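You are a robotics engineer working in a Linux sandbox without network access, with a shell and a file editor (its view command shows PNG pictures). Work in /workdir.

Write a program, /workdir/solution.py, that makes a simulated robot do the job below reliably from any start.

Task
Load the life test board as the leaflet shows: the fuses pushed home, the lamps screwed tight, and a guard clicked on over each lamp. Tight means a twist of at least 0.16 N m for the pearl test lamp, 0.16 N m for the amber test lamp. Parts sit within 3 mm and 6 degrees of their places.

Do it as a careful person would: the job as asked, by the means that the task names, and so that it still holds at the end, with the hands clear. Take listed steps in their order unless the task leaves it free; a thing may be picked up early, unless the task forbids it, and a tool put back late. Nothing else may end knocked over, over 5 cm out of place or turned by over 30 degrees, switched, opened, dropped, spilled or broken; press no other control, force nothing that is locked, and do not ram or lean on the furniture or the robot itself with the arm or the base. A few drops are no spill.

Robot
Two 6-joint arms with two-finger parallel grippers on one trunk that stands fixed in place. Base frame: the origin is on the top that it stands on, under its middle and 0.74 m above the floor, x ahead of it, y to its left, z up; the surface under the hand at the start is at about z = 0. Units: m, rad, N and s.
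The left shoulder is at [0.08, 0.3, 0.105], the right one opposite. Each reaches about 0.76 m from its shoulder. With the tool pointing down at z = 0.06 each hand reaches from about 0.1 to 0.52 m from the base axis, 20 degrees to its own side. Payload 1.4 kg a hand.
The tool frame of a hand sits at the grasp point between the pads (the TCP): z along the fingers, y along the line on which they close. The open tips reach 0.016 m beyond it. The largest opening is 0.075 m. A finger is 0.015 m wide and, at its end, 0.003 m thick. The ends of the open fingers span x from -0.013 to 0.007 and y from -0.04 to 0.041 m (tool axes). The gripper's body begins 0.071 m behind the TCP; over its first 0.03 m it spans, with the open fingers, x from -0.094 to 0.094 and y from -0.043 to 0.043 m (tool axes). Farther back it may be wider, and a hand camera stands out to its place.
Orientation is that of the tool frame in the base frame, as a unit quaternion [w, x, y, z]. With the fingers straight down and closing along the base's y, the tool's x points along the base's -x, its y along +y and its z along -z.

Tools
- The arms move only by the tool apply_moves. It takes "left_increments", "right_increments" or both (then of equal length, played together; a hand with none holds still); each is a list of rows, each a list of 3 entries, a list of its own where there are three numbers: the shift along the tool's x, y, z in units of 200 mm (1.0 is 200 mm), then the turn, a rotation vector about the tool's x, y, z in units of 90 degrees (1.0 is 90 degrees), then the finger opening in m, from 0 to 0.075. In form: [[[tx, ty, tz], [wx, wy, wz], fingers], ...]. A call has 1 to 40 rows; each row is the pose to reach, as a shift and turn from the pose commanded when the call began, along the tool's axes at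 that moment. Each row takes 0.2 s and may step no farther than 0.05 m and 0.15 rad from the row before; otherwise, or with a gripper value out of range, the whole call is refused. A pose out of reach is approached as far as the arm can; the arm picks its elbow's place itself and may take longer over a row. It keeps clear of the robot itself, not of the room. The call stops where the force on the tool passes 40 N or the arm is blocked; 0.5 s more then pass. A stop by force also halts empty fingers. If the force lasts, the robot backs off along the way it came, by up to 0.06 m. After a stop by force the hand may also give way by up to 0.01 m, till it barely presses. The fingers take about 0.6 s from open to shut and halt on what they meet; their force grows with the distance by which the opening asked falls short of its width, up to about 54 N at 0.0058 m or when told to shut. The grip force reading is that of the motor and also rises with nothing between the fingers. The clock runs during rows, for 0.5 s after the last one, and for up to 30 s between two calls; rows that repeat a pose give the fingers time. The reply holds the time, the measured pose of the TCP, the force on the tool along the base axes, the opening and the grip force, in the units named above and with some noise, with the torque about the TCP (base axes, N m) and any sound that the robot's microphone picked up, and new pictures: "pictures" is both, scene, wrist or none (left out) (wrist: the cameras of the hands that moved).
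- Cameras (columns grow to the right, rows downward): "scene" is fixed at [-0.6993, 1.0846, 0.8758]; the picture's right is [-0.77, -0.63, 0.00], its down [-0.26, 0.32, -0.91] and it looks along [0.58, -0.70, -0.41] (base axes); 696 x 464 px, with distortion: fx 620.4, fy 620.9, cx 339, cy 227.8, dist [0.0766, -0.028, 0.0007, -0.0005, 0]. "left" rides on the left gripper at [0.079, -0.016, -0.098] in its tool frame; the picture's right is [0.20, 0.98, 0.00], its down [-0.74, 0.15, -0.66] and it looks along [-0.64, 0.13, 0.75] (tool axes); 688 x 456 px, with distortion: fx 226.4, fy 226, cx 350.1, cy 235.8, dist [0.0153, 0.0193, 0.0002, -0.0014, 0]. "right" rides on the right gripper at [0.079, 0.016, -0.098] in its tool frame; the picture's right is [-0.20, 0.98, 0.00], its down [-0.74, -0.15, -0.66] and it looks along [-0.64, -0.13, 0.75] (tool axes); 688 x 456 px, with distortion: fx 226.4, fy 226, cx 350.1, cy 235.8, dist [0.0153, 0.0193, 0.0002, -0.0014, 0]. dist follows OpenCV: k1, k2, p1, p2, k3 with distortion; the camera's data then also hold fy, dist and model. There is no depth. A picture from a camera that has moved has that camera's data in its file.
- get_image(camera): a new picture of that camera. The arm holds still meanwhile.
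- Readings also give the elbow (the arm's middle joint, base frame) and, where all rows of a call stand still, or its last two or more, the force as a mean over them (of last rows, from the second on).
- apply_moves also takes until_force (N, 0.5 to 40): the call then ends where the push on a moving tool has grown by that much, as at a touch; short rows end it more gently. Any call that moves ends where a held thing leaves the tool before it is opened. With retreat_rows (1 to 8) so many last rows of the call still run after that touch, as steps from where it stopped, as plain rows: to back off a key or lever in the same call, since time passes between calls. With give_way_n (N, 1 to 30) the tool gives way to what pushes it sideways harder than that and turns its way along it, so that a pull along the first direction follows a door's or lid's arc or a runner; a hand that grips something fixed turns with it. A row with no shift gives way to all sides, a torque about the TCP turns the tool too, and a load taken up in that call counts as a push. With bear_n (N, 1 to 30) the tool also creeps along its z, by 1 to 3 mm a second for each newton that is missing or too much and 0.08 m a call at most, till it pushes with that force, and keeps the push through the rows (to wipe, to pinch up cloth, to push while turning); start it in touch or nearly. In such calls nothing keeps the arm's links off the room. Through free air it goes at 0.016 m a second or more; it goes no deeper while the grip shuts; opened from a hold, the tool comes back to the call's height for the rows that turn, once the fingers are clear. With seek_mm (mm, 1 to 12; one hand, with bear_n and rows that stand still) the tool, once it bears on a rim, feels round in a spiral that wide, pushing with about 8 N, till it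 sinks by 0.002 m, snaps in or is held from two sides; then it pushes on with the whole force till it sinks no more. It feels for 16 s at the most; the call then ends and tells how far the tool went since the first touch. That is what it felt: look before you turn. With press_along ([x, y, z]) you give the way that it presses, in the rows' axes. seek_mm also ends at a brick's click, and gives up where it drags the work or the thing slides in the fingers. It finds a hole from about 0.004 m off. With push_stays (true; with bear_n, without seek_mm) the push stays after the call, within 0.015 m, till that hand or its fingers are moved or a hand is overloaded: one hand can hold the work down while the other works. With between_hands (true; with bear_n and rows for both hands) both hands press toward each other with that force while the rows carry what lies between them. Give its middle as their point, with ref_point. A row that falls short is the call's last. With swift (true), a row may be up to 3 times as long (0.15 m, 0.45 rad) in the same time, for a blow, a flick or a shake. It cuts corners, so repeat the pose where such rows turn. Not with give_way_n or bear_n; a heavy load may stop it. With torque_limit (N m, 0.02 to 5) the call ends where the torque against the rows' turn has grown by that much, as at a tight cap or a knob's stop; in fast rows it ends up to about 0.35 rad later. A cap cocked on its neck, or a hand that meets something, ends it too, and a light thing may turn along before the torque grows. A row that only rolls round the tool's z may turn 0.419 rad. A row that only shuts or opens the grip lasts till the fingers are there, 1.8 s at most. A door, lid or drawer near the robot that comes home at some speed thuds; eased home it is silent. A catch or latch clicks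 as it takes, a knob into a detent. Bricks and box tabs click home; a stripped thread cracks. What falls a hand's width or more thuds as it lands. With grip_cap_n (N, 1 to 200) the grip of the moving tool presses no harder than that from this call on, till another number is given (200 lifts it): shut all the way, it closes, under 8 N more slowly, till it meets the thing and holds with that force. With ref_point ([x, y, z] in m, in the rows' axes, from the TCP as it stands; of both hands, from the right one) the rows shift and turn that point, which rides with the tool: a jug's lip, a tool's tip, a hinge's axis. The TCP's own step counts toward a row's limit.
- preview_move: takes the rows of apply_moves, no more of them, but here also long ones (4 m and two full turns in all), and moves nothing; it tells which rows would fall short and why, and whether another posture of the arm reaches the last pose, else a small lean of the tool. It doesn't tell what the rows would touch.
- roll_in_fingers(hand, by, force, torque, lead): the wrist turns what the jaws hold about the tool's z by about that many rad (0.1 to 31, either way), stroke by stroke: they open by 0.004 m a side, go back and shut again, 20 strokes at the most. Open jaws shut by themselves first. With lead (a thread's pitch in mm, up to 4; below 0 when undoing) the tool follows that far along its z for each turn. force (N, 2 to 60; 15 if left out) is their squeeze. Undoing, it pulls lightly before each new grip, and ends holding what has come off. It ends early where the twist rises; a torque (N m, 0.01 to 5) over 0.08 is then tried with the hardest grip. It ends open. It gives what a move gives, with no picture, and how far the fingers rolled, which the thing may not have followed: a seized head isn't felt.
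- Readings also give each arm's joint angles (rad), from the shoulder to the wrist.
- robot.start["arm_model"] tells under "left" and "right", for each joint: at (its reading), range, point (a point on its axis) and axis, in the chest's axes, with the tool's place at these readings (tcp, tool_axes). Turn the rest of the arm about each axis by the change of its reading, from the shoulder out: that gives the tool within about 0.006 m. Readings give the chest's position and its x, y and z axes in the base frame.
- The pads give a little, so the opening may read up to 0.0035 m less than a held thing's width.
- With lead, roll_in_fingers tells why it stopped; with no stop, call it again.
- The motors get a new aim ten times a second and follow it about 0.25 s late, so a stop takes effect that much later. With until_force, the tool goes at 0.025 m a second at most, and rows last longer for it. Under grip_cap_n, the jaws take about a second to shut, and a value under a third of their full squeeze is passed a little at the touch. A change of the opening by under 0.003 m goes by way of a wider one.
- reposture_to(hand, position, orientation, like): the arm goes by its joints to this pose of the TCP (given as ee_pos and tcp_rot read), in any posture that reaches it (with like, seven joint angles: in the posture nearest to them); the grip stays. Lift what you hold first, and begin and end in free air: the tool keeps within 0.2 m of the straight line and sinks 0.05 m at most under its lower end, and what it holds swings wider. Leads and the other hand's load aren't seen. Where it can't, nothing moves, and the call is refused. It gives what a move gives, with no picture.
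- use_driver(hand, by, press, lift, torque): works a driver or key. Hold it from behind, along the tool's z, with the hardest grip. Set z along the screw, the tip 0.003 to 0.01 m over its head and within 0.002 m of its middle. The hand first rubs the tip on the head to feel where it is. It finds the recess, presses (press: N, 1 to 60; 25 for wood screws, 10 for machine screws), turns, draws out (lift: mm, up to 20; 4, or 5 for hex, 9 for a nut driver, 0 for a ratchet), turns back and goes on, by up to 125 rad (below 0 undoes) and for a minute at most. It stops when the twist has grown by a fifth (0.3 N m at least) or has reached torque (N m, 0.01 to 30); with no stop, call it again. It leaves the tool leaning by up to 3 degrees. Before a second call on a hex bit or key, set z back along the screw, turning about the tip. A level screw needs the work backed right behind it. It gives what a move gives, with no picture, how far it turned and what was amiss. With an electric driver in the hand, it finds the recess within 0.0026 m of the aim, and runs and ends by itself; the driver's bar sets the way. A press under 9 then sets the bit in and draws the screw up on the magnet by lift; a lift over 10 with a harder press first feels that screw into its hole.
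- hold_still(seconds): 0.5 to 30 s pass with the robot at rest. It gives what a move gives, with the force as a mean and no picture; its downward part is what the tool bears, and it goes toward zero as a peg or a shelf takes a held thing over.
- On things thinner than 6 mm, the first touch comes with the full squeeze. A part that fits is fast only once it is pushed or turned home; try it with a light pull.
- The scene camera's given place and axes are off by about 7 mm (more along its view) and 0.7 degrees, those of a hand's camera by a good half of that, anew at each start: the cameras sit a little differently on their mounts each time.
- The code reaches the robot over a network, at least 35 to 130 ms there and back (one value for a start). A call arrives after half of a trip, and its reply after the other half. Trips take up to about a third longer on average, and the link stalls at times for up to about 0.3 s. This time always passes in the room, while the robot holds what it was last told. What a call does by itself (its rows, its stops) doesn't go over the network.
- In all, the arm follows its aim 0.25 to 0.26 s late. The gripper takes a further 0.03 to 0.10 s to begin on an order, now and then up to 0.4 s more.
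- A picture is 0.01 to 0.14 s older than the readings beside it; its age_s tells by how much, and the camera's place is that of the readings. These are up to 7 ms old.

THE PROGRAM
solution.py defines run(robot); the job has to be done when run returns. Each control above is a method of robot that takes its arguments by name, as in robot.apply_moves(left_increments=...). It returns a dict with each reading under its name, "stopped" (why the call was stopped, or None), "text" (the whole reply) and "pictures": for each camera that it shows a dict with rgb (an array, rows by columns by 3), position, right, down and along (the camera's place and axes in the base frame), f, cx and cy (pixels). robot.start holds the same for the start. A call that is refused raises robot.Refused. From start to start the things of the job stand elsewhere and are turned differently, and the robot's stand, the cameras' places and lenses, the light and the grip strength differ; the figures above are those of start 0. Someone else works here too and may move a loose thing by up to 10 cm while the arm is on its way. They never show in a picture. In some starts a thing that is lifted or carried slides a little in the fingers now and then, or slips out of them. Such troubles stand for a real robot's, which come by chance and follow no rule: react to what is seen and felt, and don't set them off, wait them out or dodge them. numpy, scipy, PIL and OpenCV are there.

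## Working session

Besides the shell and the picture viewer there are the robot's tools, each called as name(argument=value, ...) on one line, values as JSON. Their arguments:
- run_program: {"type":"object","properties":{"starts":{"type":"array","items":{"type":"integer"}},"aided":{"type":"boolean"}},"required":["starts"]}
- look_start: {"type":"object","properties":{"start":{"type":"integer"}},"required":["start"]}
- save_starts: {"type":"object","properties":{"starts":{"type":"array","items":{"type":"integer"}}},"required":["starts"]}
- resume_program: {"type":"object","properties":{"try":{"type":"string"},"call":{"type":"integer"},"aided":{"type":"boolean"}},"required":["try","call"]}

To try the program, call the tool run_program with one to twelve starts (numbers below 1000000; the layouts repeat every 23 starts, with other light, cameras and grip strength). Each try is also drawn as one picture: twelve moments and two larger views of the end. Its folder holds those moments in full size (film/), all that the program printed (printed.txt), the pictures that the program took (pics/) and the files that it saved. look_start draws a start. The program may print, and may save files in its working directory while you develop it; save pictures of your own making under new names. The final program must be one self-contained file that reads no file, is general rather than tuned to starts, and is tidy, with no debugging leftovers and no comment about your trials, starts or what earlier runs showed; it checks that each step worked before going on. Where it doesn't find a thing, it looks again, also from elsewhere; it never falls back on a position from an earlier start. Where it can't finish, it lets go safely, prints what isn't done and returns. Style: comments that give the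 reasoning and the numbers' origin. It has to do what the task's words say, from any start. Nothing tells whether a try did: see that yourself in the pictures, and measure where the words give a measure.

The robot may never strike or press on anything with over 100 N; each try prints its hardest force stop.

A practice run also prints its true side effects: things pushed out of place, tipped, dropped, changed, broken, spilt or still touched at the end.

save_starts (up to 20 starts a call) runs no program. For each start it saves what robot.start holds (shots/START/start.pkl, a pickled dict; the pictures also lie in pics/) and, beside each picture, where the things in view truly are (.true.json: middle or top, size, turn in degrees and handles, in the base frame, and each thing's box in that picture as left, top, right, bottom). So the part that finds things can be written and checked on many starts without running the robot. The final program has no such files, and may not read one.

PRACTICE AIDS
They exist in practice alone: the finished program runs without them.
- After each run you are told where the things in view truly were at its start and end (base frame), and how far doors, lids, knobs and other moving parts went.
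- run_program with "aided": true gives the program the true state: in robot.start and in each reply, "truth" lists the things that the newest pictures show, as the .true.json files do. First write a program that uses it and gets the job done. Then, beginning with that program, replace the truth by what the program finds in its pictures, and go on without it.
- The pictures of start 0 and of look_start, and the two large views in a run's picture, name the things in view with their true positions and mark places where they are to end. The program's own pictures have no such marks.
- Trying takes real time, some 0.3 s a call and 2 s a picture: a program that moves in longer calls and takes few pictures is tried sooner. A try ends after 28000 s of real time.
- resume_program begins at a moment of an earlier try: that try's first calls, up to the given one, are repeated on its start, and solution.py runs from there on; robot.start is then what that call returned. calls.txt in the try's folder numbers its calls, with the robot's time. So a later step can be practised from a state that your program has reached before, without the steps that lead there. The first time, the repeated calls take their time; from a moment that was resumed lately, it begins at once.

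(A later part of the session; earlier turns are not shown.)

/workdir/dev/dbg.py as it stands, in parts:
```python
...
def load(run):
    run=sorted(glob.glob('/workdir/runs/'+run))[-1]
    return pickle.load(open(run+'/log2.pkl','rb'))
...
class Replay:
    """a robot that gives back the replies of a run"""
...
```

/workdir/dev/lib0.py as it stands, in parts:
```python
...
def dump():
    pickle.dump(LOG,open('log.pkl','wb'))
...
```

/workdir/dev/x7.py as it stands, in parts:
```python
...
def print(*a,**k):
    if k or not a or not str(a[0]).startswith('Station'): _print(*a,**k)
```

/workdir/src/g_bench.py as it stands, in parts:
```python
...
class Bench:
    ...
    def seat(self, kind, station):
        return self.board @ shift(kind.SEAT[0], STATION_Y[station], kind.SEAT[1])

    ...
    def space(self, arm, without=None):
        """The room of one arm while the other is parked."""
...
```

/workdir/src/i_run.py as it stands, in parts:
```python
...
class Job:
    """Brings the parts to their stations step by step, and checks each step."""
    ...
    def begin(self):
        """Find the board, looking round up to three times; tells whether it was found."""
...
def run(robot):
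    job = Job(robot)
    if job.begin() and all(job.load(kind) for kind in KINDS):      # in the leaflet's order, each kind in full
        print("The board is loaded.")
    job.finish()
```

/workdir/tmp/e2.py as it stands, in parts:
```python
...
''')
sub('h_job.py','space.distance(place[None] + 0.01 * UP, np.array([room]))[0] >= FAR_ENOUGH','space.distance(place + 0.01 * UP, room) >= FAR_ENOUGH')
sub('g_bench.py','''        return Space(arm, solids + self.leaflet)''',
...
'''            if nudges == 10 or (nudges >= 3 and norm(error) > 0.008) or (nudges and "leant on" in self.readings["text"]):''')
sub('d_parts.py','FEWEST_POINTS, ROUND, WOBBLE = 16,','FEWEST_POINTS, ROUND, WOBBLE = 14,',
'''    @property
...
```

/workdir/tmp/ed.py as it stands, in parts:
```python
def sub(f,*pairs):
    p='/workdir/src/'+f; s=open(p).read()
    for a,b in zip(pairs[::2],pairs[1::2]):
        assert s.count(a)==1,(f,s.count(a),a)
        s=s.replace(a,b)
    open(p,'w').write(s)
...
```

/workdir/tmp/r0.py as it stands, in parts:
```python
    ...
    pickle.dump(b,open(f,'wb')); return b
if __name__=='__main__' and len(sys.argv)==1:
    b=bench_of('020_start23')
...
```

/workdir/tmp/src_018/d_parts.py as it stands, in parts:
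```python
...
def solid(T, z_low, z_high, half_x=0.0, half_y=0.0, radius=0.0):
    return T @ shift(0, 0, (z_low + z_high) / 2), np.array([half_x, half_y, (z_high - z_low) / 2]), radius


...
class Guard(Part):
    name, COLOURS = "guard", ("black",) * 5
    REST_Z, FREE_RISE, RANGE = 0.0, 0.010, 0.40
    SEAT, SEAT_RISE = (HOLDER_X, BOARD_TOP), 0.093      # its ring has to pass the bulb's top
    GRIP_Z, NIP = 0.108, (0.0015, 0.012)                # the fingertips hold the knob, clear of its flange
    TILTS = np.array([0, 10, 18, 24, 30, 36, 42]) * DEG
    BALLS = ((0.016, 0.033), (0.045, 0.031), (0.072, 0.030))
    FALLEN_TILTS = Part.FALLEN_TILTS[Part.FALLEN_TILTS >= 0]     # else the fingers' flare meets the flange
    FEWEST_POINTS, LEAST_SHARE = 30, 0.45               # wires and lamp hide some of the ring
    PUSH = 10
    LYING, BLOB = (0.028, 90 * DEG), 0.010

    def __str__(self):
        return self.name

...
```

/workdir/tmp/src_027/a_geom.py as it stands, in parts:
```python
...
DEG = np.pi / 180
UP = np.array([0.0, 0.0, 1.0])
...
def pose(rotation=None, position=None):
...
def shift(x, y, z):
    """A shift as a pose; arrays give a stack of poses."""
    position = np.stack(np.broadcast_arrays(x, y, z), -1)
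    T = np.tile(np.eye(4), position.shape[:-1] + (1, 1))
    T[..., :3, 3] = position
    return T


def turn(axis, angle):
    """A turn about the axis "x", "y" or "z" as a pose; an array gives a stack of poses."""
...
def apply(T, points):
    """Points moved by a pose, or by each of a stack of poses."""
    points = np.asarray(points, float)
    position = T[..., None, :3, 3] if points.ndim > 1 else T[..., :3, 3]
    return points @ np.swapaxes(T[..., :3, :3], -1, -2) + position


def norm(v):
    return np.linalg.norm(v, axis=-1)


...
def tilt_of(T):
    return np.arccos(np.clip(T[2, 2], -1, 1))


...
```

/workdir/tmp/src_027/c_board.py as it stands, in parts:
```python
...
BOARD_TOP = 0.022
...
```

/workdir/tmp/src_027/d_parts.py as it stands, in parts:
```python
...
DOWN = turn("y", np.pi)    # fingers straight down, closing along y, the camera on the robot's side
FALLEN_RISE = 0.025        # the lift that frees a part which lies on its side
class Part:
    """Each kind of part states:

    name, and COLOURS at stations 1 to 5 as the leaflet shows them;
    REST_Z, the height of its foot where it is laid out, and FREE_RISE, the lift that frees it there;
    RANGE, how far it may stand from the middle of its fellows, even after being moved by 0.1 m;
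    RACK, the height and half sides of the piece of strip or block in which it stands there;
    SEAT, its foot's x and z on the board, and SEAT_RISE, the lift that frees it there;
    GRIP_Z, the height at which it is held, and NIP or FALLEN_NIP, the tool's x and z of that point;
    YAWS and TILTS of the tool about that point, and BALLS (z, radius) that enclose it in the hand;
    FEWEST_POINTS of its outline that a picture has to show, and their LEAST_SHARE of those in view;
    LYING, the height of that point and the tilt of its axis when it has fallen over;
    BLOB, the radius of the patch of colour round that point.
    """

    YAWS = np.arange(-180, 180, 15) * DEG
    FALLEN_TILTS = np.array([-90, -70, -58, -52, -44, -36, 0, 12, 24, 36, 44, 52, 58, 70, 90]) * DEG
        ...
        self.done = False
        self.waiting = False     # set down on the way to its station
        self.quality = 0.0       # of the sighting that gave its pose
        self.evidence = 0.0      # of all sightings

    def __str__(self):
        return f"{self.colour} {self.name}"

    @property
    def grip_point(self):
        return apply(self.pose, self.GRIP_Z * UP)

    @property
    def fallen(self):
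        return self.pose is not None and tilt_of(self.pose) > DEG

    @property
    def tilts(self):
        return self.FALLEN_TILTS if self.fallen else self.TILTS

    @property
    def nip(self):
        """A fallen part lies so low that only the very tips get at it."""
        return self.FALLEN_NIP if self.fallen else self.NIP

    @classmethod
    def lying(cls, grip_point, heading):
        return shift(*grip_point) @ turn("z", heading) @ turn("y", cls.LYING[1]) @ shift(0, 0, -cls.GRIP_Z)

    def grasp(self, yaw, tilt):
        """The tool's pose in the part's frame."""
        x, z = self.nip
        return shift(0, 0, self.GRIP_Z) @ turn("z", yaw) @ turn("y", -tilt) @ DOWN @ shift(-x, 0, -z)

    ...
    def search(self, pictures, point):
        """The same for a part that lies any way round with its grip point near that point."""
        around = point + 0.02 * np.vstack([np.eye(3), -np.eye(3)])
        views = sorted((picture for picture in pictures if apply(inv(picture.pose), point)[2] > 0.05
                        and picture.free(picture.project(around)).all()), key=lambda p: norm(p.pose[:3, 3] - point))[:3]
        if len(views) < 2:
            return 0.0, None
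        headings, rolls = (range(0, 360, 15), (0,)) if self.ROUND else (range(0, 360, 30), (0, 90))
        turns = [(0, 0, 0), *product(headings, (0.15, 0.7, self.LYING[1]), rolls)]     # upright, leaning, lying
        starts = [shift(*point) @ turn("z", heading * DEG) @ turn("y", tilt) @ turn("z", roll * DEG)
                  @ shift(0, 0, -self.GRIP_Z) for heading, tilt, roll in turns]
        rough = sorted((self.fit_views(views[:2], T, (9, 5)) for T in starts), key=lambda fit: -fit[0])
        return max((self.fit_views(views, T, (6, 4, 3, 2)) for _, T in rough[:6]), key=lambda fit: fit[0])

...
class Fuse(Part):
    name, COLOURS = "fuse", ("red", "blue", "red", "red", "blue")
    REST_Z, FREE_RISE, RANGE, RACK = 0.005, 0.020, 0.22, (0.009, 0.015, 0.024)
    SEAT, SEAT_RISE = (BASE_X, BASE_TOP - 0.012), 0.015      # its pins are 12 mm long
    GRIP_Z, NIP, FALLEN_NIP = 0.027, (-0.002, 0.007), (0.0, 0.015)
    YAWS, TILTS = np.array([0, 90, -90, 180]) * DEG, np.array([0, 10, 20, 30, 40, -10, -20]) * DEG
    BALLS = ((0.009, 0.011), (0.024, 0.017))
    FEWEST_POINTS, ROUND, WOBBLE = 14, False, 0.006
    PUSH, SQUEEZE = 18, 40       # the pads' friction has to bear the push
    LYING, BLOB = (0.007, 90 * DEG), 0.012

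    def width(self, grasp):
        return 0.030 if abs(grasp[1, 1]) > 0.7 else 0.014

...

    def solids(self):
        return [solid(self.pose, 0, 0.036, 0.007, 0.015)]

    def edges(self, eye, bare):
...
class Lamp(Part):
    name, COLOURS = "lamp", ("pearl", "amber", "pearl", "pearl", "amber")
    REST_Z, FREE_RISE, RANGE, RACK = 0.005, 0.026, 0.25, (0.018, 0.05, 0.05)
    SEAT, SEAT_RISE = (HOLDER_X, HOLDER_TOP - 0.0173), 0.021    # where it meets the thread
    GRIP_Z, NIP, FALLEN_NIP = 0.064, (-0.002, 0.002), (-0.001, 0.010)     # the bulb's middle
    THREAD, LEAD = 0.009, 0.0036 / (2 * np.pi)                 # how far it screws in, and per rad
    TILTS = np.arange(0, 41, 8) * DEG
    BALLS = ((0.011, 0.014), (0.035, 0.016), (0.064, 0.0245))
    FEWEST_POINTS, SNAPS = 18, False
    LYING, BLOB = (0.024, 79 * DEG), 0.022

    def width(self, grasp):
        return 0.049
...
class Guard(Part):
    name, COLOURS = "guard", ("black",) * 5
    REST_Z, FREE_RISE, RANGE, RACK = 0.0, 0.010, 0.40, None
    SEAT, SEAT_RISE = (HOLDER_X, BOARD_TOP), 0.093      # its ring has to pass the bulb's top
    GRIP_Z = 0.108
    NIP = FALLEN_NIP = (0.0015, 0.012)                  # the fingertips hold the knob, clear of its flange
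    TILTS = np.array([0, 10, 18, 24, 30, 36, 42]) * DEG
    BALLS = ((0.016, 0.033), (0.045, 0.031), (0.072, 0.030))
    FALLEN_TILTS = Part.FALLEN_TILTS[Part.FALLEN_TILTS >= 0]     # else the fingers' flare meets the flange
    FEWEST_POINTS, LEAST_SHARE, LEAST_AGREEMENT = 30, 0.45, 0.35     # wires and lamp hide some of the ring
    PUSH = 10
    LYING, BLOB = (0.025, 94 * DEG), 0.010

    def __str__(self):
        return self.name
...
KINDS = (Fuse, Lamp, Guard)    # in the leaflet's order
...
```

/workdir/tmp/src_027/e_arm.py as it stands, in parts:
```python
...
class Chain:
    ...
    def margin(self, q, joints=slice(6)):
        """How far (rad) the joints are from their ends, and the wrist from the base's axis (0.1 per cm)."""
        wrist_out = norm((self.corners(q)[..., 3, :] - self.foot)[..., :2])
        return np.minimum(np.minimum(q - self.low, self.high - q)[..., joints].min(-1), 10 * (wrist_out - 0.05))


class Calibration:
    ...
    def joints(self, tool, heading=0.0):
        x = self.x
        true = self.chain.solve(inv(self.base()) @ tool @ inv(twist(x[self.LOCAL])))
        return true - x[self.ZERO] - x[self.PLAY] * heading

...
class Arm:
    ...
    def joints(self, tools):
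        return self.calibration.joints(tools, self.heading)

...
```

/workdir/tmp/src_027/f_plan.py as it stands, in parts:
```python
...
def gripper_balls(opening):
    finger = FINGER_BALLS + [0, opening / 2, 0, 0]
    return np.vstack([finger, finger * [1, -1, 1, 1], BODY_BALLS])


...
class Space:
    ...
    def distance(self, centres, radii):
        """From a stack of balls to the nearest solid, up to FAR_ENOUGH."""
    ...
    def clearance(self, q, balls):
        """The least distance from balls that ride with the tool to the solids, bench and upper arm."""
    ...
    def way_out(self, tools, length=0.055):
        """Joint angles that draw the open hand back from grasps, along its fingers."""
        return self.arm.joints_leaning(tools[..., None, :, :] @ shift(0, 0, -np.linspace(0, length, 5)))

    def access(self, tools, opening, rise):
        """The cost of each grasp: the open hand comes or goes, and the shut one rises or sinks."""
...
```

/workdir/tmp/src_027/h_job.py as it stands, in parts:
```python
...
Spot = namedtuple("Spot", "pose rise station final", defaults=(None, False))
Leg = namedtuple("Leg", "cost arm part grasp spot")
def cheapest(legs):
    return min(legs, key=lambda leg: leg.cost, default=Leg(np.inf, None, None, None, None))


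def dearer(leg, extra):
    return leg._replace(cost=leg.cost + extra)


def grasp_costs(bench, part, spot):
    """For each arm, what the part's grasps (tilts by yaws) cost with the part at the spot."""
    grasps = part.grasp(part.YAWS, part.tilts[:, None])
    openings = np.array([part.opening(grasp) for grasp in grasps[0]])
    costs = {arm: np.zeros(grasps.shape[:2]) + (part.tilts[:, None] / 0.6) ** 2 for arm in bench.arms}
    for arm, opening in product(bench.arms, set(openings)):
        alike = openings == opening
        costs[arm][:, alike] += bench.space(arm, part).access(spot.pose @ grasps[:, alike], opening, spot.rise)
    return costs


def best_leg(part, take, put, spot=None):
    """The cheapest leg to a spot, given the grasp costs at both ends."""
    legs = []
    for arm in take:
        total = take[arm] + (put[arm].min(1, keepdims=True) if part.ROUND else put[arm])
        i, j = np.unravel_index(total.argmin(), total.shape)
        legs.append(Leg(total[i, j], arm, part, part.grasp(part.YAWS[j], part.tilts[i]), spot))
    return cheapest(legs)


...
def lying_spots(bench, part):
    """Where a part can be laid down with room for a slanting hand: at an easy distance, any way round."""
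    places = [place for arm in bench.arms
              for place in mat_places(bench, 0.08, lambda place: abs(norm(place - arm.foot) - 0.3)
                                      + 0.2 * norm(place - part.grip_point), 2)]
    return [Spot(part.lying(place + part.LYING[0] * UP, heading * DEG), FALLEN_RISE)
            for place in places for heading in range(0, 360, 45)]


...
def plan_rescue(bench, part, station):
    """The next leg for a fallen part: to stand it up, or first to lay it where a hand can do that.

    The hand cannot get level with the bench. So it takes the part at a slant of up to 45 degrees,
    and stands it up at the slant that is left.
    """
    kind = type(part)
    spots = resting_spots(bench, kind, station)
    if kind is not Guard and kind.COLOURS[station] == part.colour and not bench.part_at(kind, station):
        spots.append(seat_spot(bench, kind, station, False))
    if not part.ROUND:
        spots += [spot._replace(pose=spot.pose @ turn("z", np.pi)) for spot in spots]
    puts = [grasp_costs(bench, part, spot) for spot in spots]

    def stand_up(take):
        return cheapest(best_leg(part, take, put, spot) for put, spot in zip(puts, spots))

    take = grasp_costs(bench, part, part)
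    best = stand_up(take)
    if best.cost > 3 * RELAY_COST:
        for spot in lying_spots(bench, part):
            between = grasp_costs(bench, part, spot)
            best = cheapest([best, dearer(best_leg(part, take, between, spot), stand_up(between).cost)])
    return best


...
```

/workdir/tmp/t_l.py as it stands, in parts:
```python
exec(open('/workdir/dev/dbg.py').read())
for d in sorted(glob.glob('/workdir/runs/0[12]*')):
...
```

```bash
cd /workdir/tmp && cat > mkb.py <<'E'
exec(open('/workdir/dev/dbg.py').read())
out=[]
for r in ['027_start104','027_start106','027_start109','027_start111','027_start113','027_start114']:
    L,N=load(r); job=Job(Replay(L)); note=lambda *a:None
    job.begin(); b=job.bench; b.first_pictures=[]
    for a in b.arms: a.robot=None; a.readings={k:v for k,v in a.readings.items() if k!='pictures'}
    out.append(b); print(r,[(p.colour,(p.pose[:2,3]*1e3).round().tolist()) for p in b.parts[::5]])
pickle.dump(out,open('benches.pkl','wb'))
E
OMP_NUM_THREADS=1 python3 mkb.py; ls -la benches.pkl
cat > mc.py <<'E'
exec(open('/workdir/dev/dbg.py').read())
import copy
B=pickle.load(open('/workdir/tmp/benches.pkl','rb'))
corn=np.array([[x,y,z] for x in(-.007,0,.007) for y in(-.015,0,.015) for z in(.0124,.0368)]+[[0,y,0] for y in (-.0095,.0095)])
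def scene(rng,kind):
    b=copy.deepcopy(B[rng.integers(len(B))]); order=rng.permutation(5); k=rng.integers(0,5)
    for K in KINDS[:KINDS.index(kind)+1]:
        for n,st in enumerate(order):
            p=[p for p in b.parts if p.colour==K.COLOURS[st] and not p.done]; p=p[rng.integers(len(p))]
            if K.RACK: b.vacated.append((K,p.pose))
            if K is kind and n==k: return b,p,st
            p.pose=b.seat(K,st)@shift(0,0,-.009*(K is Lamp)); p.station=st; p.done=True
def sample(seed,how,where):
    rng=np.random.default_rng(seed); kind={'lamp':Lamp,'guard':Guard}.get(how,Fuse); b,p,st=scene(rng,kind)
    while True:
        R=turn('z',rng.uniform(0,6.283))@{'flat':turn('y',np.pi/2),'edge':turn('y',np.pi/2)@turn('z',np.pi/2),'head':turn('y',np.pi)}.get(how,turn('y',kind.LYING[1]))
        if kind is Fuse: c,r=apply(R,corn),np.zeros(len(corn))
        else:
            bl=np.array(kind.BALLS if kind is Lamp else ((.028,.029),(.045,.029),(.07,.028),(.105,.011))); c,r=apply(R,bl[:,:1]*UP),bl[:,1]
        z=-(c[:,2]-r).min(); y=rng.uniform(-.2,.2)
        if where=='board': x=rng.uniform(-.06,.06)-c[:,0].mean(); z+=BOARD_TOP
        else: x=-.065-(c[:,0]+r).max()-(rng.uniform(0,.008) if where=='touch' else rng.uniform(.008,.06))
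        T=b.board@shift(x,y,z)
        if b.space(b.arms[0],p).distance(apply(T,c)+.001*UP,r).min()>1e-5: break
    p.pose=T@R; p.waiting=True; p.rise=FALLEN_RISE
    return b,p,st
if __name__=='__main__':
  for how in sys.argv[1].split(','):
    for where in ('touch','near','board')[:3-(how in('lamp','guard'))]:
        t=time.time(); legs=[plan_rescue(*sample(s,how,where)) for s in range(30)]; c=np.array([l.cost for l in legs])
        print(how,where,'ok %d/30'%np.isfinite(c).sum(),'two legs',sum(l.spot is not None and np.isfinite(l.cost) and tilt_of(l.spot.pose)>.1 for l in legs),'median',np.median(c).round(1),'%.1fs'%((time.time()-t)/30),'fail',np.flatnonzero(np.isinf(c))[:8],flush=True)
E
(OMP_NUM_THREADS=1 python3 mc.py flat,edge > mc1.txt 2>&1 &  OMP_NUM_THREADS=1 python3 mc.py lamp,guard > mc2.txt 2>&1; wait); cat mc1.txt mc2.txt
```

```text
027_start104 [('red', [186.0, -100.0]), ('pearl', [195.0, -523.0]), ('black', [139.0, 90.0])]
027_start106 [('blue', [159.0, 124.0]), ('pearl', [246.0, -282.0]), ('black', [167.0, 400.0])]
027_start109 [('blue', [197.0, -105.0]), ('pearl', [333.0, -363.0]), ('black', [235.0, 401.0])]
027_start111 [('red', [195.0, -110.0]), ('pearl', [348.0, -445.0]), ('black', [184.0, 281.0])]
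027_start113 [('red', [164.0, 101.0]), ('pearl', [166.0, -199.0]), ('black', [305.0, 439.0])]
027_start114 [('red', [191.0, 116.0]), ('pearl', [182.0, -258.0]), ('black', [137.0, 472.0])]
-rw-r--r-- 1 agent agent 198239 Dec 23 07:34 benches.pkl
flat touch ok 19/30 two legs 14 median 36.1 1.5s fail [ 0  1  2 11 13 15 23 24]
flat near ok 22/30 two legs 19 median 36.2 1.3s fail [ 2 11 12 15 16 24 26 27]
flat board ok 19/30 two legs 11 median 33.9 1.4s fail [ 1  3  9 10 13 14 15 21]
edge touch ok 4/30 two legs 0 median inf 1.5s fail [0 1 2 3 4 7 8 9]
edge near ok 2/30 two legs 0 median inf 1.3s fail [0 1 2 3 4 6 7 9]
edge board ok 6/30 two legs 0 median inf 1.2s fail [ 0  2  3  4  6  8  9 10]
lamp touch ok 24/30 two legs 3 median 13.3 0.9s fail [ 1  2  5 12 14 26]
lamp near ok 26/30 two legs 2 median 10.7 0.7s fail [ 1  5 14 21]
guard touch ok 21/30 two legs 2 median 13.8 1.4s fail [ 0  1  3  9 11 12 13 27]
guard near ok 26/30 two legs 7 median 10.9 1.1s fail [ 2 12 18 23]
```

```bash
cd /workdir/tmp && cat > e1.py <<'E'
from ed import *
sub('d_parts.py',
'''    GRIP_Z, the height at which it is held, and NIP or FALLEN_NIP, the tool's x and z of that point;''',
'''    GRIP_Z, the height at which it is held, and NIP or FALLEN_NIPS, the tool's x and z of that point;''',
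'''    @property
    def tilts(self):
        return self.FALLEN_TILTS if self.fallen else self.TILTS

    @property
    def nip(self):
        """A fallen part lies so low that only the very tips get at it."""
        return self.FALLEN_NIP if self.fallen else self.NIP

    @classmethod
    def lying(cls, grip_point, heading):
        return shift(*grip_point) @ turn("z", heading) @ turn("y", cls.LYING[1]) @ shift(0, 0, -cls.GRIP_Z)

    def grasp(self, yaw, tilt):
        """The tool's pose in the part's frame."""
        x, z = self.nip
        return shift(0, 0, self.GRIP_Z) @ turn("z", yaw) @ turn("y", -tilt) @ DOWN @ shift(-x, 0, -z)
''',
'''    def lying(self):
        """Its poses at rest on its side, with the grip point over the origin."""
        return [shift(0, 0, self.LYING[0]) @ turn("y", self.LYING[1]) @ shift(0, 0, -self.GRIP_Z)]

    def grasp(self, yaw, tilt=0, nip=None):
        """The tool's pose in the part's frame."""
        x, z = nip or self.NIP
        return shift(0, 0, self.GRIP_Z) @ turn("z", yaw) @ turn("y", -tilt) @ DOWN @ shift(-x, 0, -z)

    def grasps(self):
        """All its grasps, in rows that run through the YAWS, and how unsure each is.

        A fallen part lies so low that only the very tips get at it, and in a corner only off its middle.
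        """
        tilts, nips = (self.FALLEN_TILTS, self.FALLEN_NIPS) if self.fallen else (self.TILTS, [self.NIP])
        rows = list(product(tilts, nips))
        costs = [(tilt / 0.6) ** 2 + norm(np.subtract(nip, nips[0])) / 0.001 for tilt, nip in rows]
        return np.array([self.grasp(self.YAWS, *row) for row in rows]), np.outer(costs, np.ones(len(self.YAWS)))
''',
'''    GRIP_Z, NIP, FALLEN_NIP = 0.027, (-0.002, 0.007), (0.0, 0.015)
''','''    GRIP_Z, NIP, FALLEN_NIPS = 0.027, (-0.002, 0.007), list(product((0, 0.006, -0.006), (0.015, 0.022)))
    FALLEN_TILTS = np.r_[Part.FALLEN_TILTS, np.array([-144, -135, -126, -110, 110, 126, 135, 144]) * DEG]
''',
'''    def solids(self):
        return [solid(self.pose, 0, 0.036, 0.007, 0.015)]
''','''    def lying(self):
        """On a broad or a narrow side."""
        return [shift(0, 0, 0.008 * (side % 2)) @ Part.lying(self)[0] @ turn("z", side * np.pi / 2)
                for side in range(4)]

    def grasps(self):
        """The last 3 mm of the pads have to lie well within the body."""
        grasps, costs = super().grasps()
        on_body = (np.abs(apply(grasps, [0, 0, 0.013]) - 0.0246 * UP) < [0.0045, 0.012, 0.009]).all(-1)
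        return grasps, np.where(on_body, costs, np.inf)

    def solids(self):
        return [solid(self.pose, 0, 0.036, 0.007, 0.015)]
''',
'''    GRIP_Z, NIP, FALLEN_NIP = 0.064, (-0.002, 0.002), (-0.001, 0.010)     # the bulb's middle''',
'''    GRIP_Z, NIP, FALLEN_NIPS = 0.064, (-0.002, 0.002), [(-0.001, 0.010)]     # the bulb's middle''',
'''    GRIP_Z = 0.108
    NIP = FALLEN_NIP = (0.0015, 0.012)                  # the fingertips hold the knob, clear of its flange
''','''    GRIP_Z, NIP = 0.108, (0.0015, 0.012)                # the fingertips hold the knob, clear of its flange
    FALLEN_NIPS = [NIP]
''')
sub('h_job.py',
'''    """For each arm, what the part's grasps (tilts by yaws) cost with the part at the spot."""
    grasps = part.grasp(part.YAWS, part.tilts[:, None])
    openings = np.array([part.opening(grasp) for grasp in grasps[0]])
    costs = {arm: np.zeros(grasps.shape[:2]) + (part.tilts[:, None] / 0.6) ** 2 for arm in bench.arms}
    for arm, opening in product(bench.arms, set(openings)):
        alike = openings == opening
        costs[arm][:, alike] += bench.space(arm, part).access(spot.pose @ grasps[:, alike], opening, spot.rise)
''','''    """For each arm, what the part's grasps cost with the part at the spot."""
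    grasps, unsure = part.grasps()
    openings = np.array([part.opening(grasp) for grasp in grasps[0]])
    costs = {arm: unsure.copy() for arm in bench.arms}
    for arm, opening in product(bench.arms, set(openings)):
        alike = (openings == opening) & np.isfinite(unsure)
        costs[arm][alike] += bench.space(arm, part).access(spot.pose @ grasps[alike], opening, spot.rise)
''',
'''    legs = []
    for arm in take:
        total = take[arm] + (put[arm].min(1, keepdims=True) if part.ROUND else put[arm])
        i, j = np.unravel_index(total.argmin(), total.shape)
        legs.append(Leg(total[i, j], arm, part, part.grasp(part.YAWS[j], part.tilts[i]), spot))
''','''    legs, grasps = [], part.grasps()[0]
    for arm in take:
        total = take[arm] + (put[arm].min(1, keepdims=True) if part.ROUND else put[arm])
        best = np.unravel_index(total.argmin(), total.shape)
        legs.append(Leg(total[best], arm, part, grasps[best], spot))
''',
'''    return [Spot(part.lying(place + part.LYING[0] * UP, heading * DEG), FALLEN_RISE)
            for place in places for heading in range(0, 360, 45)]
''','''    return [Spot(shift(*place) @ turn("z", heading * DEG) @ T, FALLEN_RISE)
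            for place, heading, T in product(places, range(0, 360, 45), part.lying())]
''',
'''            best = cheapest([best, dearer(best_leg(part, take, between, spot), stand_up(between).cost)])
''','''            leg = best_leg(part, take, between, spot)
            if leg.cost < best.cost:
                best = cheapest([best, dearer(leg, stand_up(between).cost)])
''')
E
python3 e1.py
cat > t_g.py <<'E'
exec(open('/workdir/dev/dbg.py').read())
print(Fuse('red',None).grasps()[1])
E
python3 t_g.py
(OMP_NUM_THREADS=1 python3 mc.py flat,head > mc1.txt 2>&1 &  OMP_NUM_THREADS=1 python3 mc.py edge > mc2.txt 2>&1; wait); cat mc1.txt mc2.txt
```

```text
[[0.     0.     0.     0.    ]
 [0.0846 0.0846 0.0846 0.0846]
 [0.3385 0.3385 0.3385 0.3385]
 [0.7615 0.7615 0.7615 0.7615]
 [1.3539 1.3539 1.3539 1.3539]
 [0.0846 0.0846 0.0846 0.0846]
 [0.3385 0.3385 0.3385 0.3385]]
Still running in the background as job /tmp/bash_jobs.1000/a5966b6a7fe2 (pid 9972).
```

```bash
cd /workdir/tmp && cat mc1.txt mc2.txt; kill -- -$(cat /tmp/bash_jobs.1000/a5966b6a7fe2/pid); sed -n 1,140p ../src/e_arm.py | grep -n "def solve" -A28; grep -n "def joints" -A22 ../src/e_arm.py
```

```text
flat touch ok 23/30 two legs 18 median 36.1 7.9s fail [ 0  2 11 15 24 25 26]
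flat near ok 23/30 two legs 20 median 36.2 7.6s fail [ 2 11 12 16 24 26 27]
edge touch ok 30/30 two legs 26 median 27.1 8.0s fail []
edge near ok 30/30 two legs 27 median 26.9 8.2s fail []
88:    def solve(self, T):
89-        """Joint angles for a pose, whatever their ranges; beyond reach the elbow comes out straight."""
90-        x, y, z = np.moveaxis(apply(T, self.wrist) - self.foot, -1, 0)
91-        azimuth = np.arctan2(y, x)
92-        T = turn("z", -azimuth) @ T
93-        pitch = np.arctan2(T[..., 0, 2], T[..., 2, 2]) % (2 * np.pi)
94-        T = turn("y", -pitch) @ T
95-        upper, fore, last = self.lengths
96-        out = np.hypot(x, y) - last * np.sin(pitch) - self.shoulder[0]
97-        up = z - last * np.cos(pitch) - self.shoulder[1]
98-        elbow = np.arccos(np.clip((out ** 2 + up ** 2 - upper ** 2 - fore ** 2) / (2 * upper * fore), -1, 1))
99-        shoulder = np.arctan2(out, up) - np.arctan2(fore * np.sin(elbow), upper + fore * np.cos(elbow))
100-        return np.stack([azimuth, shoulder, elbow, pitch - shoulder - elbow,
101-                         np.arctan2(-T[..., 1, 2], T[..., 2, 2]), np.arctan2(-T[..., 0, 1], T[..., 0, 0])], -1)
102-
103-    def rates(self, q, point=(0, 0, 0)):
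104-        """How a point of the tool shifts, and the tool turns, with each joint."""
105-        T, plane = self.forward(q), turn("z", q[0]) @ turn("y", q[1:4].sum())
106-        points = np.vstack([self.foot, self.corners(q)[[0, 1, 2, 3, 3]]])
107-        axes = np.array([UP] + [plane[:3, 1]] * 3 + [plane[:3, 0], T[:3, 2]])
108-        return np.vstack([np.cross(axes, apply(T, point) - points).T, axes.T])
109-
110-    def margin(self, q, joints=slice(6)):
111-        """How far (rad) the joints are from their ends, and the wrist from the base's axis (0.1 per cm)."""
112-        wrist_out = norm((self.corners(q)[..., 3, :] - self.foot)[..., :2])
113-        return np.minimum(np.minimum(q - self.low, self.high - q)[..., joints].min(-1), 10 * (wrist_out - 0.05))
114-
115-
116-class Calibration:
143:    def joints(self, tool, heading=0.0):
144-        x = self.x
145-        true = self.chain.solve(inv(self.base()) @ tool @ inv(twist(x[self.LOCAL])))
146-        return true - x[self.ZERO] - x[self.PLAY] * heading
147-
148-    def mount(self, x=None):
149-        return MOUNT[self.hand] @ twist((self.x if x is None else x)[self.CAMERA])
150-
151-    def forget_local(self, turned):
152-        """The local rest fades as the joints turn on (rad)."""
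153-        kept = np.ones(30)
154-        kept[self.LOCAL] = fade = np.exp(-0.05 - turned / 0.5)
155-        self.x = self.x * kept
156-        self.covariance = self.covariance * np.outer(kept, kept)
157-        self.covariance[self.LOCAL, self.LOCAL] += np.diag((1 - fade ** 2) * self.LOCAL_SPREAD ** 2)
158-
159-    def learn(self, place, fit_with):
160-        """Update from a model whose pose in the camera's frame is place(state).
161-
162-        fit_with(place, spread) fits that model and gives the fit, or None if it is no good.
163-        """
164-        expected = place(self.x)
165-        _, H = jacobian(lambda x: difference(place(x), expected), self.x)
--
275:    def joints(self, tools):
276-        return self.calibration.joints(tools, self.heading)
277-
278:    def joints_leaning(self, tools, anchor=(0, 0, 0), most=24 * DEG):
279-        """Joint angles for poses, each leant outward about a point of the tool as little as will do.
280-
281-        High up or far out, the wrist cannot bend enough to hold the fingers straight down.
282-        """
283-        centres = shift(*np.moveaxis(apply(tools, anchor), -1, 0))
284-        x, y, _ = np.moveaxis(apply(tools, self.chain.wrist) - self.foot, -1, 0)
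285-        pivots = centres @ turn("z", np.arctan2(y, x))
286-        leans = turn("y", -np.arange(0, most + 1e-6, 1.5 * DEG))
287-        q = self.joints(pivots[..., None, :, :] @ leans @ (np.linalg.inv(pivots) @ tools)[..., None, :, :])
288-        least = np.minimum(self.chain.margin(q, slice(1, 4)), 0.03).argmax(-1)
289-        return np.take_along_axis(q, least[..., None, None], -2)[..., 0, :]
290-
291-    # -- moves
292-
293-    def relax(self):
294-        """Set the aim to where the arm is. Rows count from the aim, which no reading tells."""
295-        self.aim = np.clip(self.q, self.chain.low + 0.01, self.chain.high - 0.01)
296-        T = self.chain.forward(self.aim)
297-        x, y, z, w = Rotation.from_matrix(T[:3, :3]).as_quat().tolist()
298-        try:
299-            self.call("reposture_to", hand=self.hand, position=T[:3, 3].tolist(), orientation=[w, x, y, z],
300-                      like=self.readings[self.hand + "_joint angles"])
```

```bash
cd /workdir/tmp && cat > e2.py <<'E'
from ed import *
sub('h_job.py',
'''    grasps, unsure = part.grasps()
    openings = np.array([part.opening(grasp) for grasp in grasps[0]])
    costs = {arm: unsure.copy() for arm in bench.arms}
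    for arm, opening in product(bench.arms, set(openings)):
        alike = (openings == opening) & np.isfinite(unsure)
        costs[arm][alike] += bench.space(arm, part).access(spot.pose @ grasps[alike], opening, spot.rise)
''','''    grasps, unsure = part.grasps()
    tools, openings = spot.pose @ grasps, np.array([part.opening(grasp) for grasp in grasps[0]])
    costs = {arm: np.where(tools[..., 2, 2] < -0.3, unsure, np.inf) for arm in bench.arms}     # from above only
    for arm, opening in product(bench.arms, set(openings)):
        alike = (openings == opening) & np.isfinite(costs[arm])
        if alike.any():
            costs[arm][alike] += bench.space(arm, part).access(tools[alike], opening, spot.rise)
''')
E
python3 e2.py
cat > t_g.py <<'E'
__name__='x'
import __main__
exec(open('/workdir/tmp/mc.py').read())
import cProfile
for s in (2,11,12,16,24,26,27):
    b,p,st=sample(s,'flat','near'); take=grasp_costs(b,p,p)
    print(s,(p.grip_point*1e3).round(),'axis',p.pose[:3,2].round(2),[np.isfinite(t).sum() for t in take.values()],sorted((round(norm((o.grip_point-p.grip_point)[:2])*1e3),o.name,((o.grip_point-p.grip_point)[:2]*1e3).round().tolist()) for o in b.parts if o is not p)[:2])
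cProfile.run('plan_rescue(*sample(0,"flat","near"))','pr.out')
import pstats; pstats.Stats('pr.out').sort_stats('cumtime').print_stats(12)
E
OMP_NUM_THREADS=1 python3 t_g.py
```

```text
2 [154. 210.   7.] axis [-0.85  0.52  0.  ] [np.int64(0), np.int64(0)] [(51, 'fuse', [51.0, 1.0]), (64, 'fuse', [44.0, -47.0])]
11 [ 218. -378.    7.] axis [ 0.91 -0.42  0.  ] [np.int64(0), np.int64(0)] [(64, 'fuse', [59.0, 25.0]), (76, 'lamp', [7.0, -76.0])]
12 [172.  87.   7.] axis [0.73 0.68 0.  ] [np.int64(0), np.int64(0)] [(85, 'guard', [-83.0, 20.0]), (91, 'guard', [40.0, 82.0])]
16 [ 173. -300.    7.] axis [-0.7  -0.71  0.  ] [np.int64(0), np.int64(0)] [(144, 'fuse', [23.0, 142.0]), (191, 'fuse', [22.0, 190.0])]
24 [ 180. -184.    7.] axis [ 0.73 -0.68  0.  ] [np.int64(0), np.int64(0)] [(81, 'fuse', [17.0, 79.0]), (127, 'fuse', [11.0, 127.0])]
26 [190. 273.   7.] axis [-0.97 -0.25  0.  ] [np.int64(0), np.int64(0)] [(64, 'fuse', [14.0, -62.0]), (73, 'guard', [12.0, 72.0])]
27 [ 213. -313.    7.] axis [1.   0.08 0.  ] [np.int64(0), np.int64(0)] [(141, 'lamp', [12.0, -141.0]), (190, 'lamp', [81.0, -172.0])]
Wed Dec 23 07:48:59 2026    pr.out

         8843697 function calls (8842410 primitive calls) in 11.140 seconds

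   Ordered by: cumulative time
   List reduced from 229 to 12 due to restriction <12>

   ncalls  tottime  percall  cumtime  percall filename:lineno(function)
        1    0.000    0.000   11.140   11.140 {built-in method builtins.exec}
        1    0.000    0.000   11.139   11.139 <string>:1(<module>)
        1    0.003    0.003   11.129   11.129 /workdir/src/h_job.py:103(plan_rescue)
      141    0.047    0.000    7.028    0.050 /workdir/src/h_job.py:18(grasp_costs)
      413    0.028    0.000    5.803    0.014 /workdir/src/d_parts.py:163(grasps)
      413    0.217    0.001    5.731    0.014 /workdir/src/d_parts.py:61(grasps)
    56994    0.534    0.000    5.034    0.000 /workdir/src/d_parts.py:56(grasp)
      272    0.012    0.000    3.902    0.014 /workdir/src/h_job.py:30(best_leg)
      306    0.030    0.000    3.831    0.013 /workdir/src/f_plan.py:72(access)
   144199    0.639    0.000    3.387    0.000 /workdir/src/a_geom.py:50(shift)
      477    0.026    0.000    2.739    0.006 /workdir/src/f_plan.py:57(cost)
      345    0.121    0.000    2.574    0.007 /workdir/src/f_plan.py:45(clearance)
```

```bash
cd /workdir/tmp && cat > t_g.py <<'E'
__name__='x'
exec(open('/workdir/tmp/mc.py').read())
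for s in (24,16,27,12):
  b,p,st=sample(s,'flat','near'); G,C=p.grasps(); print(s,(p.grip_point*1e3).round(),'axis',p.pose[:3,2].round(2),'board',b.board[:2,3])
  for arm in b.arms:
    sp=b.space(arm,p)
    for i in range(0,len(G),6):
        for j,y in enumerate(p.YAWS):
            T=p.pose@G[i,j]
            if T[2,2]>-0.75: continue
            op=p.opening(G[i,j])
            lift=arm.joints(shift(0,0,np.linspace(0,p.rise+.003,3))@T); wo=sp.way_out(T)
            if arm.chain.margin(lift).min()<-.15: continue
            print('  ',arm.hand,'z',T[:3,2].round(2),'x',T[:2,0].round(1),'margin %.2f %.2f'%(arm.chain.margin(lift).min(),arm.chain.margin(wo).min()),'clear',(sp.clearance(lift,gripper_balls(op-.012))*1e3).min().round(1),(sp.clearance(wo,gripper_balls(op))*1e3).min().round(1),lift[0].round(2),wo[-1].round(2))
print(arm.chain.low,arm.chain.high,arm.foot)
E
OMP_NUM_THREADS=1 python3 t_g.py
```

```text
24 [ 180. -184.    7.] axis [ 0.73 -0.68  0.  ] board [0.3015 0.0055]
   left z [ 0.25 -0.23 -0.94] x [-0.7  0.6] margin 0.41 0.45 clear -2.0 -2.0 [-1.38  0.77  0.91  1.15 -0.18 -0.61] [-1.4   0.68  0.85  1.29 -0.19 -0.63]
   left z [ 0.43 -0.4  -0.81] x [-0.6  0.6] margin 0.88 0.94 clear -2.0 -2.0 [-1.45  0.55  1.34  0.69 -0.35 -0.61] [-1.49  0.41  1.37  0.82 -0.38 -0.65]
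   right z [-0. -0. -1.] x [ 0.7 -0.7] margin 0.44 0.32 clear -2.0 -2.0 [ 1.05 -0.33  2.28  1.2  -0.03 -1.35] [ 1.05 -0.39  2.09  1.45 -0.03 -1.35]
   right z [-0.25  0.23 -0.94] x [ 0.7 -0.6] margin 0.31 0.19 clear -5.3 -5.3 [ 0.66 -0.34  2.27  1.27 -0.37 -1.75] [ 0.55 -0.37  2.08  1.53 -0.36 -1.87]
   right z [-0.39  0.36 -0.85] x [ 0.6 -0.6] margin 0.04 -0.12 clear -25.8 -31.1 [ 0.44 -0.23  2.24  1.35 -0.55 -2.02] [ 0.29 -0.22  2.04  1.62 -0.51 -2.18]
   right z [-0.45  0.42 -0.79] x [ 0.6 -0.5] margin -0.10 -0.27 clear -30.9 -43.2 [ 0.35 -0.14  2.21  1.41 -0.62 -2.15] [ 0.19 -0.12  2.02  1.67 -0.56 -2.33]
   right z [-0.45  0.42 -0.79] x [-0.6  0.5] margin 0.36 0.24 clear -32.8 -32.8 [ 0.06  0.2   2.15  1.29 -0.5   0.68] [-0.05  0.18  1.96  1.54 -0.45  0.57]
   right z [-0.39  0.36 -0.85] x [-0.6  0.6] margin 0.39 0.27 clear -16.1 -16.1 [ 0.11  0.1   2.18  1.26 -0.45  0.76] [ 0.    0.07  2.    1.51 -0.41  0.66]
   right z [-0.25  0.23 -0.94] x [-0.7  0.6] margin 0.43 0.31 clear -2.0 -2.0 [ 0.23 -0.1   2.23  1.22 -0.32  0.93] [ 0.14 -0.15  2.05  1.47 -0.3   0.85]
   right z [ 0. -0. -1.] x [-0.7  0.7] margin 0.44 0.32 clear -2.0 -2.0 [ 0.53 -0.33  2.28  1.2  -0.03  1.27] [ 0.52 -0.39  2.09  1.45 -0.03  1.26]
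   right z [ 0.43 -0.4  -0.81] x [ 0.6 -0.6] margin 0.37 0.25 clear -2.0 -25.3 [ 1.51  0.16  2.15  1.28  0.43 -0.8 ] [ 1.61  0.13  1.96  1.53  0.39 -0.7 ]
   right z [ 0.25 -0.23 -0.94] x [ 0.7 -0.6] margin 0.42 0.31 clear -2.0 -2.0 [ 1.35 -0.11  2.22  1.22  0.27 -1.02] [ 1.43 -0.15  2.04  1.47  0.25 -0.95]
   right z [ 0.25 -0.23 -0.94] x [-0.7  0.6] margin 0.38 0.25 clear -2.0 -2.0 [ 0.91 -0.34  2.27  1.27  0.32  1.66] [ 1.02 -0.37  2.07  1.53  0.31  1.77]
   right z [ 0.43 -0.4  -0.81] x [-0.6  0.6] margin 0.04 -0.12 clear -2.0 -2.0 [ 1.2  -0.18  2.21  1.39  0.54  2.02] [ 1.35 -0.16  2.02  1.65  0.49  2.18]
16 [ 173. -300.    7.] axis [-0.7  -0.71  0.  ] board [ 0.3113 -0.086 ]
   right z [-0.  0. -1.] x [-0.7 -0.7] margin 0.37 0.25 clear -4.5 -4.5 [ 0.16 -0.58  2.4   1.28 -0.02 -0.6 ] [ 0.16 -0.62  2.19  1.52 -0.02 -0.6 ]
   right z [ 0.24  0.24 -0.94] x [-0.7 -0.7] margin 0.28 0.14 clear -30.3 -30.3 [-0.34 -0.92  2.48  1.37 -0.33 -1.08] [-0.59 -0.89  2.27  1.64 -0.35 -1.34]
   right z [ 0.37  0.38 -0.85] x [-0.6 -0.6] margin 0.16 -0.05 clear -36.4 -36.5 [-0.88 -0.87  2.5   1.51 -0.57 -1.65] [-1.27 -0.74  2.29  1.81 -0.51 -2.11]
   right z [ 0.43  0.44 -0.79] x [-0.6 -0.6] margin 0.07 -0.33 clear -36.5 -35.7 [-1.14 -0.74  2.51  1.58 -0.63 -1.98] [-1.51 -0.6   2.31  1.85 -0.5  -2.39]
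   right z [ 0.43  0.44 -0.79] x [0.6 0.6] margin 0.29 0.22 clear -28.9 -26.6 [-1.76 -0.17  2.52  1.3  -0.38  0.51] [-1.9  -0.18  2.32  1.56 -0.3   0.39]
   right z [ 0.37  0.38 -0.85] x [0.6 0.6] margin 0.26 0.18 clear -29.9 -30.0 [-1.68 -0.34  2.54  1.34 -0.36  0.62] [-1.83 -0.34  2.33  1.59 -0.29  0.48]
   right z [ 0.24  0.24 -0.94] x [0.7 0.7] margin 0.21 0.12 clear -31.7 -29.4 [-1.44 -0.66  2.54  1.42 -0.29  0.9 ] [-1.6  -0.64  2.32  1.66 -0.25  0.75]
   right z [-0. -0. -1.] x [0.7 0.7] margin 0.17 0.08 clear -35.6 -35.8 [-0.65 -0.88  2.49  1.5  -0.01  1.72] [-0.65 -0.86  2.26  1.7  -0.01  1.73]
   right z [-0.41 -0.42 -0.81] x [-0.6 -0.6] margin 0.28 0.19 clear -13.4 -13.4 [ 0.43  0.19  2.15  1.36  0.17 -0.28] [ 0.48  0.18  1.94  1.59  0.14 -0.24]
   right z [-0.24 -0.24 -0.94] x [-0.7 -0.7] margin 0.34 0.24 clear -5.8 -5.8 [ 0.36 -0.15  2.27  1.3   0.11 -0.39] [ 0.4  -0.17  2.07  1.53  0.1  -0.35]
27 [ 213. -313.    7.] axis [1.   0.08 0.  ] board [ 0.3099 -0.1925]
   right z [-0.61 -0.05 -0.79] x [-0.8 -0.1] margin 0.06 0.03 clear -25.0 -25.0 [-0.    0.51  1.74  1.62  0.09 -0.09] [ 0.01  0.42  1.57  1.74  0.09 -0.08]
   right z [-0.53 -0.04 -0.85] x [-0.8 -0.1] margin 0.12 0.05 clear -18.5 -18.5 [-0.    0.41  1.81  1.55  0.09 -0.09] [ 0.    0.37  1.61  1.73  0.08 -0.09]
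   right z [-0.34 -0.03 -0.94] x [-0.9 -0.1] margin 0.25 0.14 clear -6.7 -6.7 [-0.01  0.19  1.95  1.41  0.08 -0.11] [-0.01  0.17  1.74  1.64  0.07 -0.11]
   right z [ 0.  0. -1.] x [-1.  -0.1] margin 0.44 0.32 clear -11.7 -11.7 [-0.04 -0.19  2.19  1.21  0.04 -0.14] [-0.04 -0.26  2.01  1.45  0.05 -0.14]
   right z [ 0.34  0.03 -0.94] x [-0.9 -0.1] margin 0.38 0.38 clear -45.0 -47.1 [-0.1  -0.63  2.43  1.06 -0.01 -0.19] [-0.13 -0.74  2.26  1.35 -0.02 -0.21]
   right z [ 0.59  0.05 -0.81] x [-0.8 -0.1] margin 0.21 0.02 clear -53.2 -55.2 [-0.2  -1.05  2.61  1.04 -0.11 -0.25] [-0.36 -1.18  2.43  1.37 -0.2  -0.38]
12 [172.  87.   7.] axis [0.73 0.68 0.  ] board [ 0.3113 -0.086 ]
   left z [-0. -0. -1.] x [0.7 0.7] margin 0.47 0.36 clear -2.4 -2.4 [-1.25  0.04  1.96  1.19  0.03  1.14] [-1.24 -0.02  1.8   1.42  0.03  1.14]
   left z [-0.25 -0.23 -0.94] x [0.7 0.6] margin 0.51 0.38 clear -6.9 -6.9 [-1.   -0.05  2.04  1.15  0.37  1.38] [-0.92 -0.11  1.88  1.4   0.38  1.46]
   left z [-0.39 -0.36 -0.85] x [0.6 0.6] margin 0.48 0.33 clear -27.5 -33.1 [-0.84 -0.03  2.05  1.17  0.59  1.54] [-0.72 -0.06  1.89  1.44  0.58  1.69]
   left z [-0.45 -0.42 -0.79] x [0.6 0.5] margin 0.42 0.24 clear -33.0 -48.7 [-0.76  0.01  2.05  1.2   0.69  1.64] [-0.62 -0.01  1.89  1.49  0.67  1.82]
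   left z [-0.45 -0.42 -0.79] x [-0.6 -0.5] margin 0.49 0.34 clear -37.9 -41.5 [-0.49  0.25  2.05  1.16  0.64 -1.16] [-0.37  0.22  1.89  1.43  0.61 -1.03]
   left z [-0.39 -0.36 -0.85] x [-0.6 -0.6] margin 0.51 0.37 clear -42.5 -44.5 [-0.54  0.17  2.06  1.15  0.56 -1.25] [-0.43  0.13  1.91  1.41  0.53 -1.12]
   left z [-0.25 -0.23 -0.94] x [-0.7 -0.6] margin 0.51 0.39 clear -30.9 -34.4 [-0.65  0.05  2.07  1.14  0.37 -1.4 ] [-0.58 -0.01  1.92  1.39  0.36 -1.32]
   left z [ 0.  0. -1.] x [-0.7 -0.7] margin 0.40 0.36 clear -22.4 -22.4 [-0.9  -0.03  2.04  1.19  0.03 -1.66] [-0.9  -0.1   1.88  1.42  0.03 -1.66]
   left z [ 0.43  0.4  -0.81] x [0.6 0.6] margin 0.24 0.11 clear -20.1 -27.8 [-1.54  0.46  1.73  1.44 -0.44  0.74] [-1.62  0.46  1.54  1.66 -0.4   0.66]
   left z [ 0.25  0.23 -0.94] x [0.7 0.6] margin 0.37 0.25 clear 1.1 -6.8 [-1.44  0.25  1.85  1.3  -0.26  0.92] [-1.49  0.21  1.67  1.53 -0.25  0.86]
   left z [ 0.25  0.23 -0.94] x [-0.7 -0.6] margin 0.12 0.05 clear 5.1 -6.7 [-1.16  0.04  1.96  1.31 -0.3  -1.94] [-1.23  0.01  1.77  1.55 -0.29 -2.01]
   left z [ 0.43  0.4  -0.81] x [-0.6 -0.6] margin -0.13 -0.23 clear -20.4 -20.4 [-1.34  0.19  1.85  1.48 -0.51 -2.19] [-1.44  0.21  1.65  1.72 -0.48 -2.29]
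   right z [ 0.  0. -1.] x [-0.7 -0.7] margin 0.36 0.26 clear -22.3 -22.3 [ 1.26  0.64  1.13  1.31 -0.02  0.53] [ 1.26  0.62  0.96  1.52 -0.02  0.53]
   right z [ 0.25  0.23 -0.94] x [-0.7 -0.6] margin 0.78 0.70 clear 5.2 -6.7 [1.35 0.36 1.56 0.89 0.18 0.6 ] [1.38 0.26 1.48 1.07 0.19 0.63]
   right z [ 0.43  0.4  -0.81] x [-0.6 -0.6] margin 0.97 0.97 clear -20.6 -20.6 [1.44 0.2  1.85 0.54 0.38 0.62] [1.51 0.05 1.82 0.74 0.41 0.68]
[-2.5832 -1.5361  0.4    -1.2957 -1.5358 -2.0597] [3.0193 2.0592 2.8145 1.7761 1.5359 2.0593] [ 0.0883 -0.2922  0.0002]
```

```bash
cd /workdir/tmp && cat > e3.py <<'E'
from ed import *
sub('d_parts.py',
'''        rows = list(product(tilts, nips))
        costs = [(tilt / 0.6) ** 2 + norm(np.subtract(nip, nips[0])) / 0.001 for tilt, nip in rows]
        return np.array([self.grasp(self.YAWS, *row) for row in rows]), np.outer(costs, np.ones(len(self.YAWS)))
''','''        tilt, x, z = np.array([(tilt, *nip) for tilt in tilts for nip in nips]).T[..., None]
        unsure = (tilt / 0.6) ** 2 + np.hypot(x - x[0], z - z[0]) / 0.001
        return self.grasp(self.YAWS, tilt, (x, z)), np.tile(unsure, len(self.YAWS))
''',
'''        grasps, costs = super().grasps()''','''        grasps, unsure = super().grasps()''',
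'''np.where(on_body, costs, np.inf)''','''np.where(on_body, unsure, np.inf)''',
'''        starts = [shift(*point)''','''        if not self.ROUND:
            turns += product(range(0, 180, 30), [np.pi], [0])                             # on its head
        starts = [shift(*point)''')
E
python3 e3.py
(OMP_NUM_THREADS=1 python3 mc.py flat > mc1.txt 2>&1 &  OMP_NUM_THREADS=1 python3 mc.py head > mc2.txt 2>&1; wait); cat mc1.txt mc2.txt; cat ../dev/ev.sh; grep -n "def press" -A22 ../src/e_arm.py
```

```text
flat touch ok 23/30 two legs 18 median 36.1 3.7s fail [ 0  2 11 15 24 25 26]
flat near ok 23/30 two legs 20 median 36.2 3.5s fail [ 2 11 12 16 24 26 27]
flat board ok 23/30 two legs 14 median 33.9 3.1s fail [ 1  3  9 15 21 26 27]
head touch ok 18/30 two legs 18 median 72.1 4.1s fail [ 0  2 10 11 12 13 15 18]
head near ok 18/30 two legs 18 median 83.8 3.8s fail [ 2  8  9 10 11 12 16 17]
head board ok 27/30 two legs 27 median 59.2 3.8s fail [ 9 20 22]
#!/bin/bash
# events of runs
for d in "$@"; do echo "== $d"; grep -h "MISHAP\|DROP\|BARRED\|GONE\|Traceback\|Error\|<.*>\|NOTE" $d/trace.txt | grep -v "{'heard': 'snap'}\|{'heard': 'click'}\|torque grew\|<preview_move>" | cut -c1-${W:-150} | awk '{k=$0; sub(/^\[[^]]*\]/,"",k); if(k==p){c++} else {if(c)print "   x"c+1; c=0; print}; p=k} END{if(c)print "   x"c+1}' | head -${N:-14}; done
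430:    def press(self, force, point):
431-        """Press straight down through a point of the tool with about that force (N), then ease off."""
432-        give = self.chain.rates(self.q, point)[:3].T @ (-force * UP) / STIFFNESS
433-        there, back = self.divide(self.aim, self.aim + give, 0.006), self.divide(self.aim + give, self.aim, 0.015)
434-        return self.send(there + there[-1:] * 3 + back)
435-
436-    def ease(self):
437-        """Take the lead off the joints, so that they don't drag on what the fingers meet."""
438-        self.send(self.divide(self.aim, self.q, 0.02))
439-
440-    def grip(self, opening, **options):
441-        """Move the fingers, and wait till they are there or stand still."""
442-        self.ease()
443-        for _ in range(4):
444-            before = self.opening
445-            self.send([self.aim], opening, **options)
446-            if min(abs(self.opening - opening) / 4, abs(self.opening - before)) < 0.0005:
447-                break
448-
449-
```

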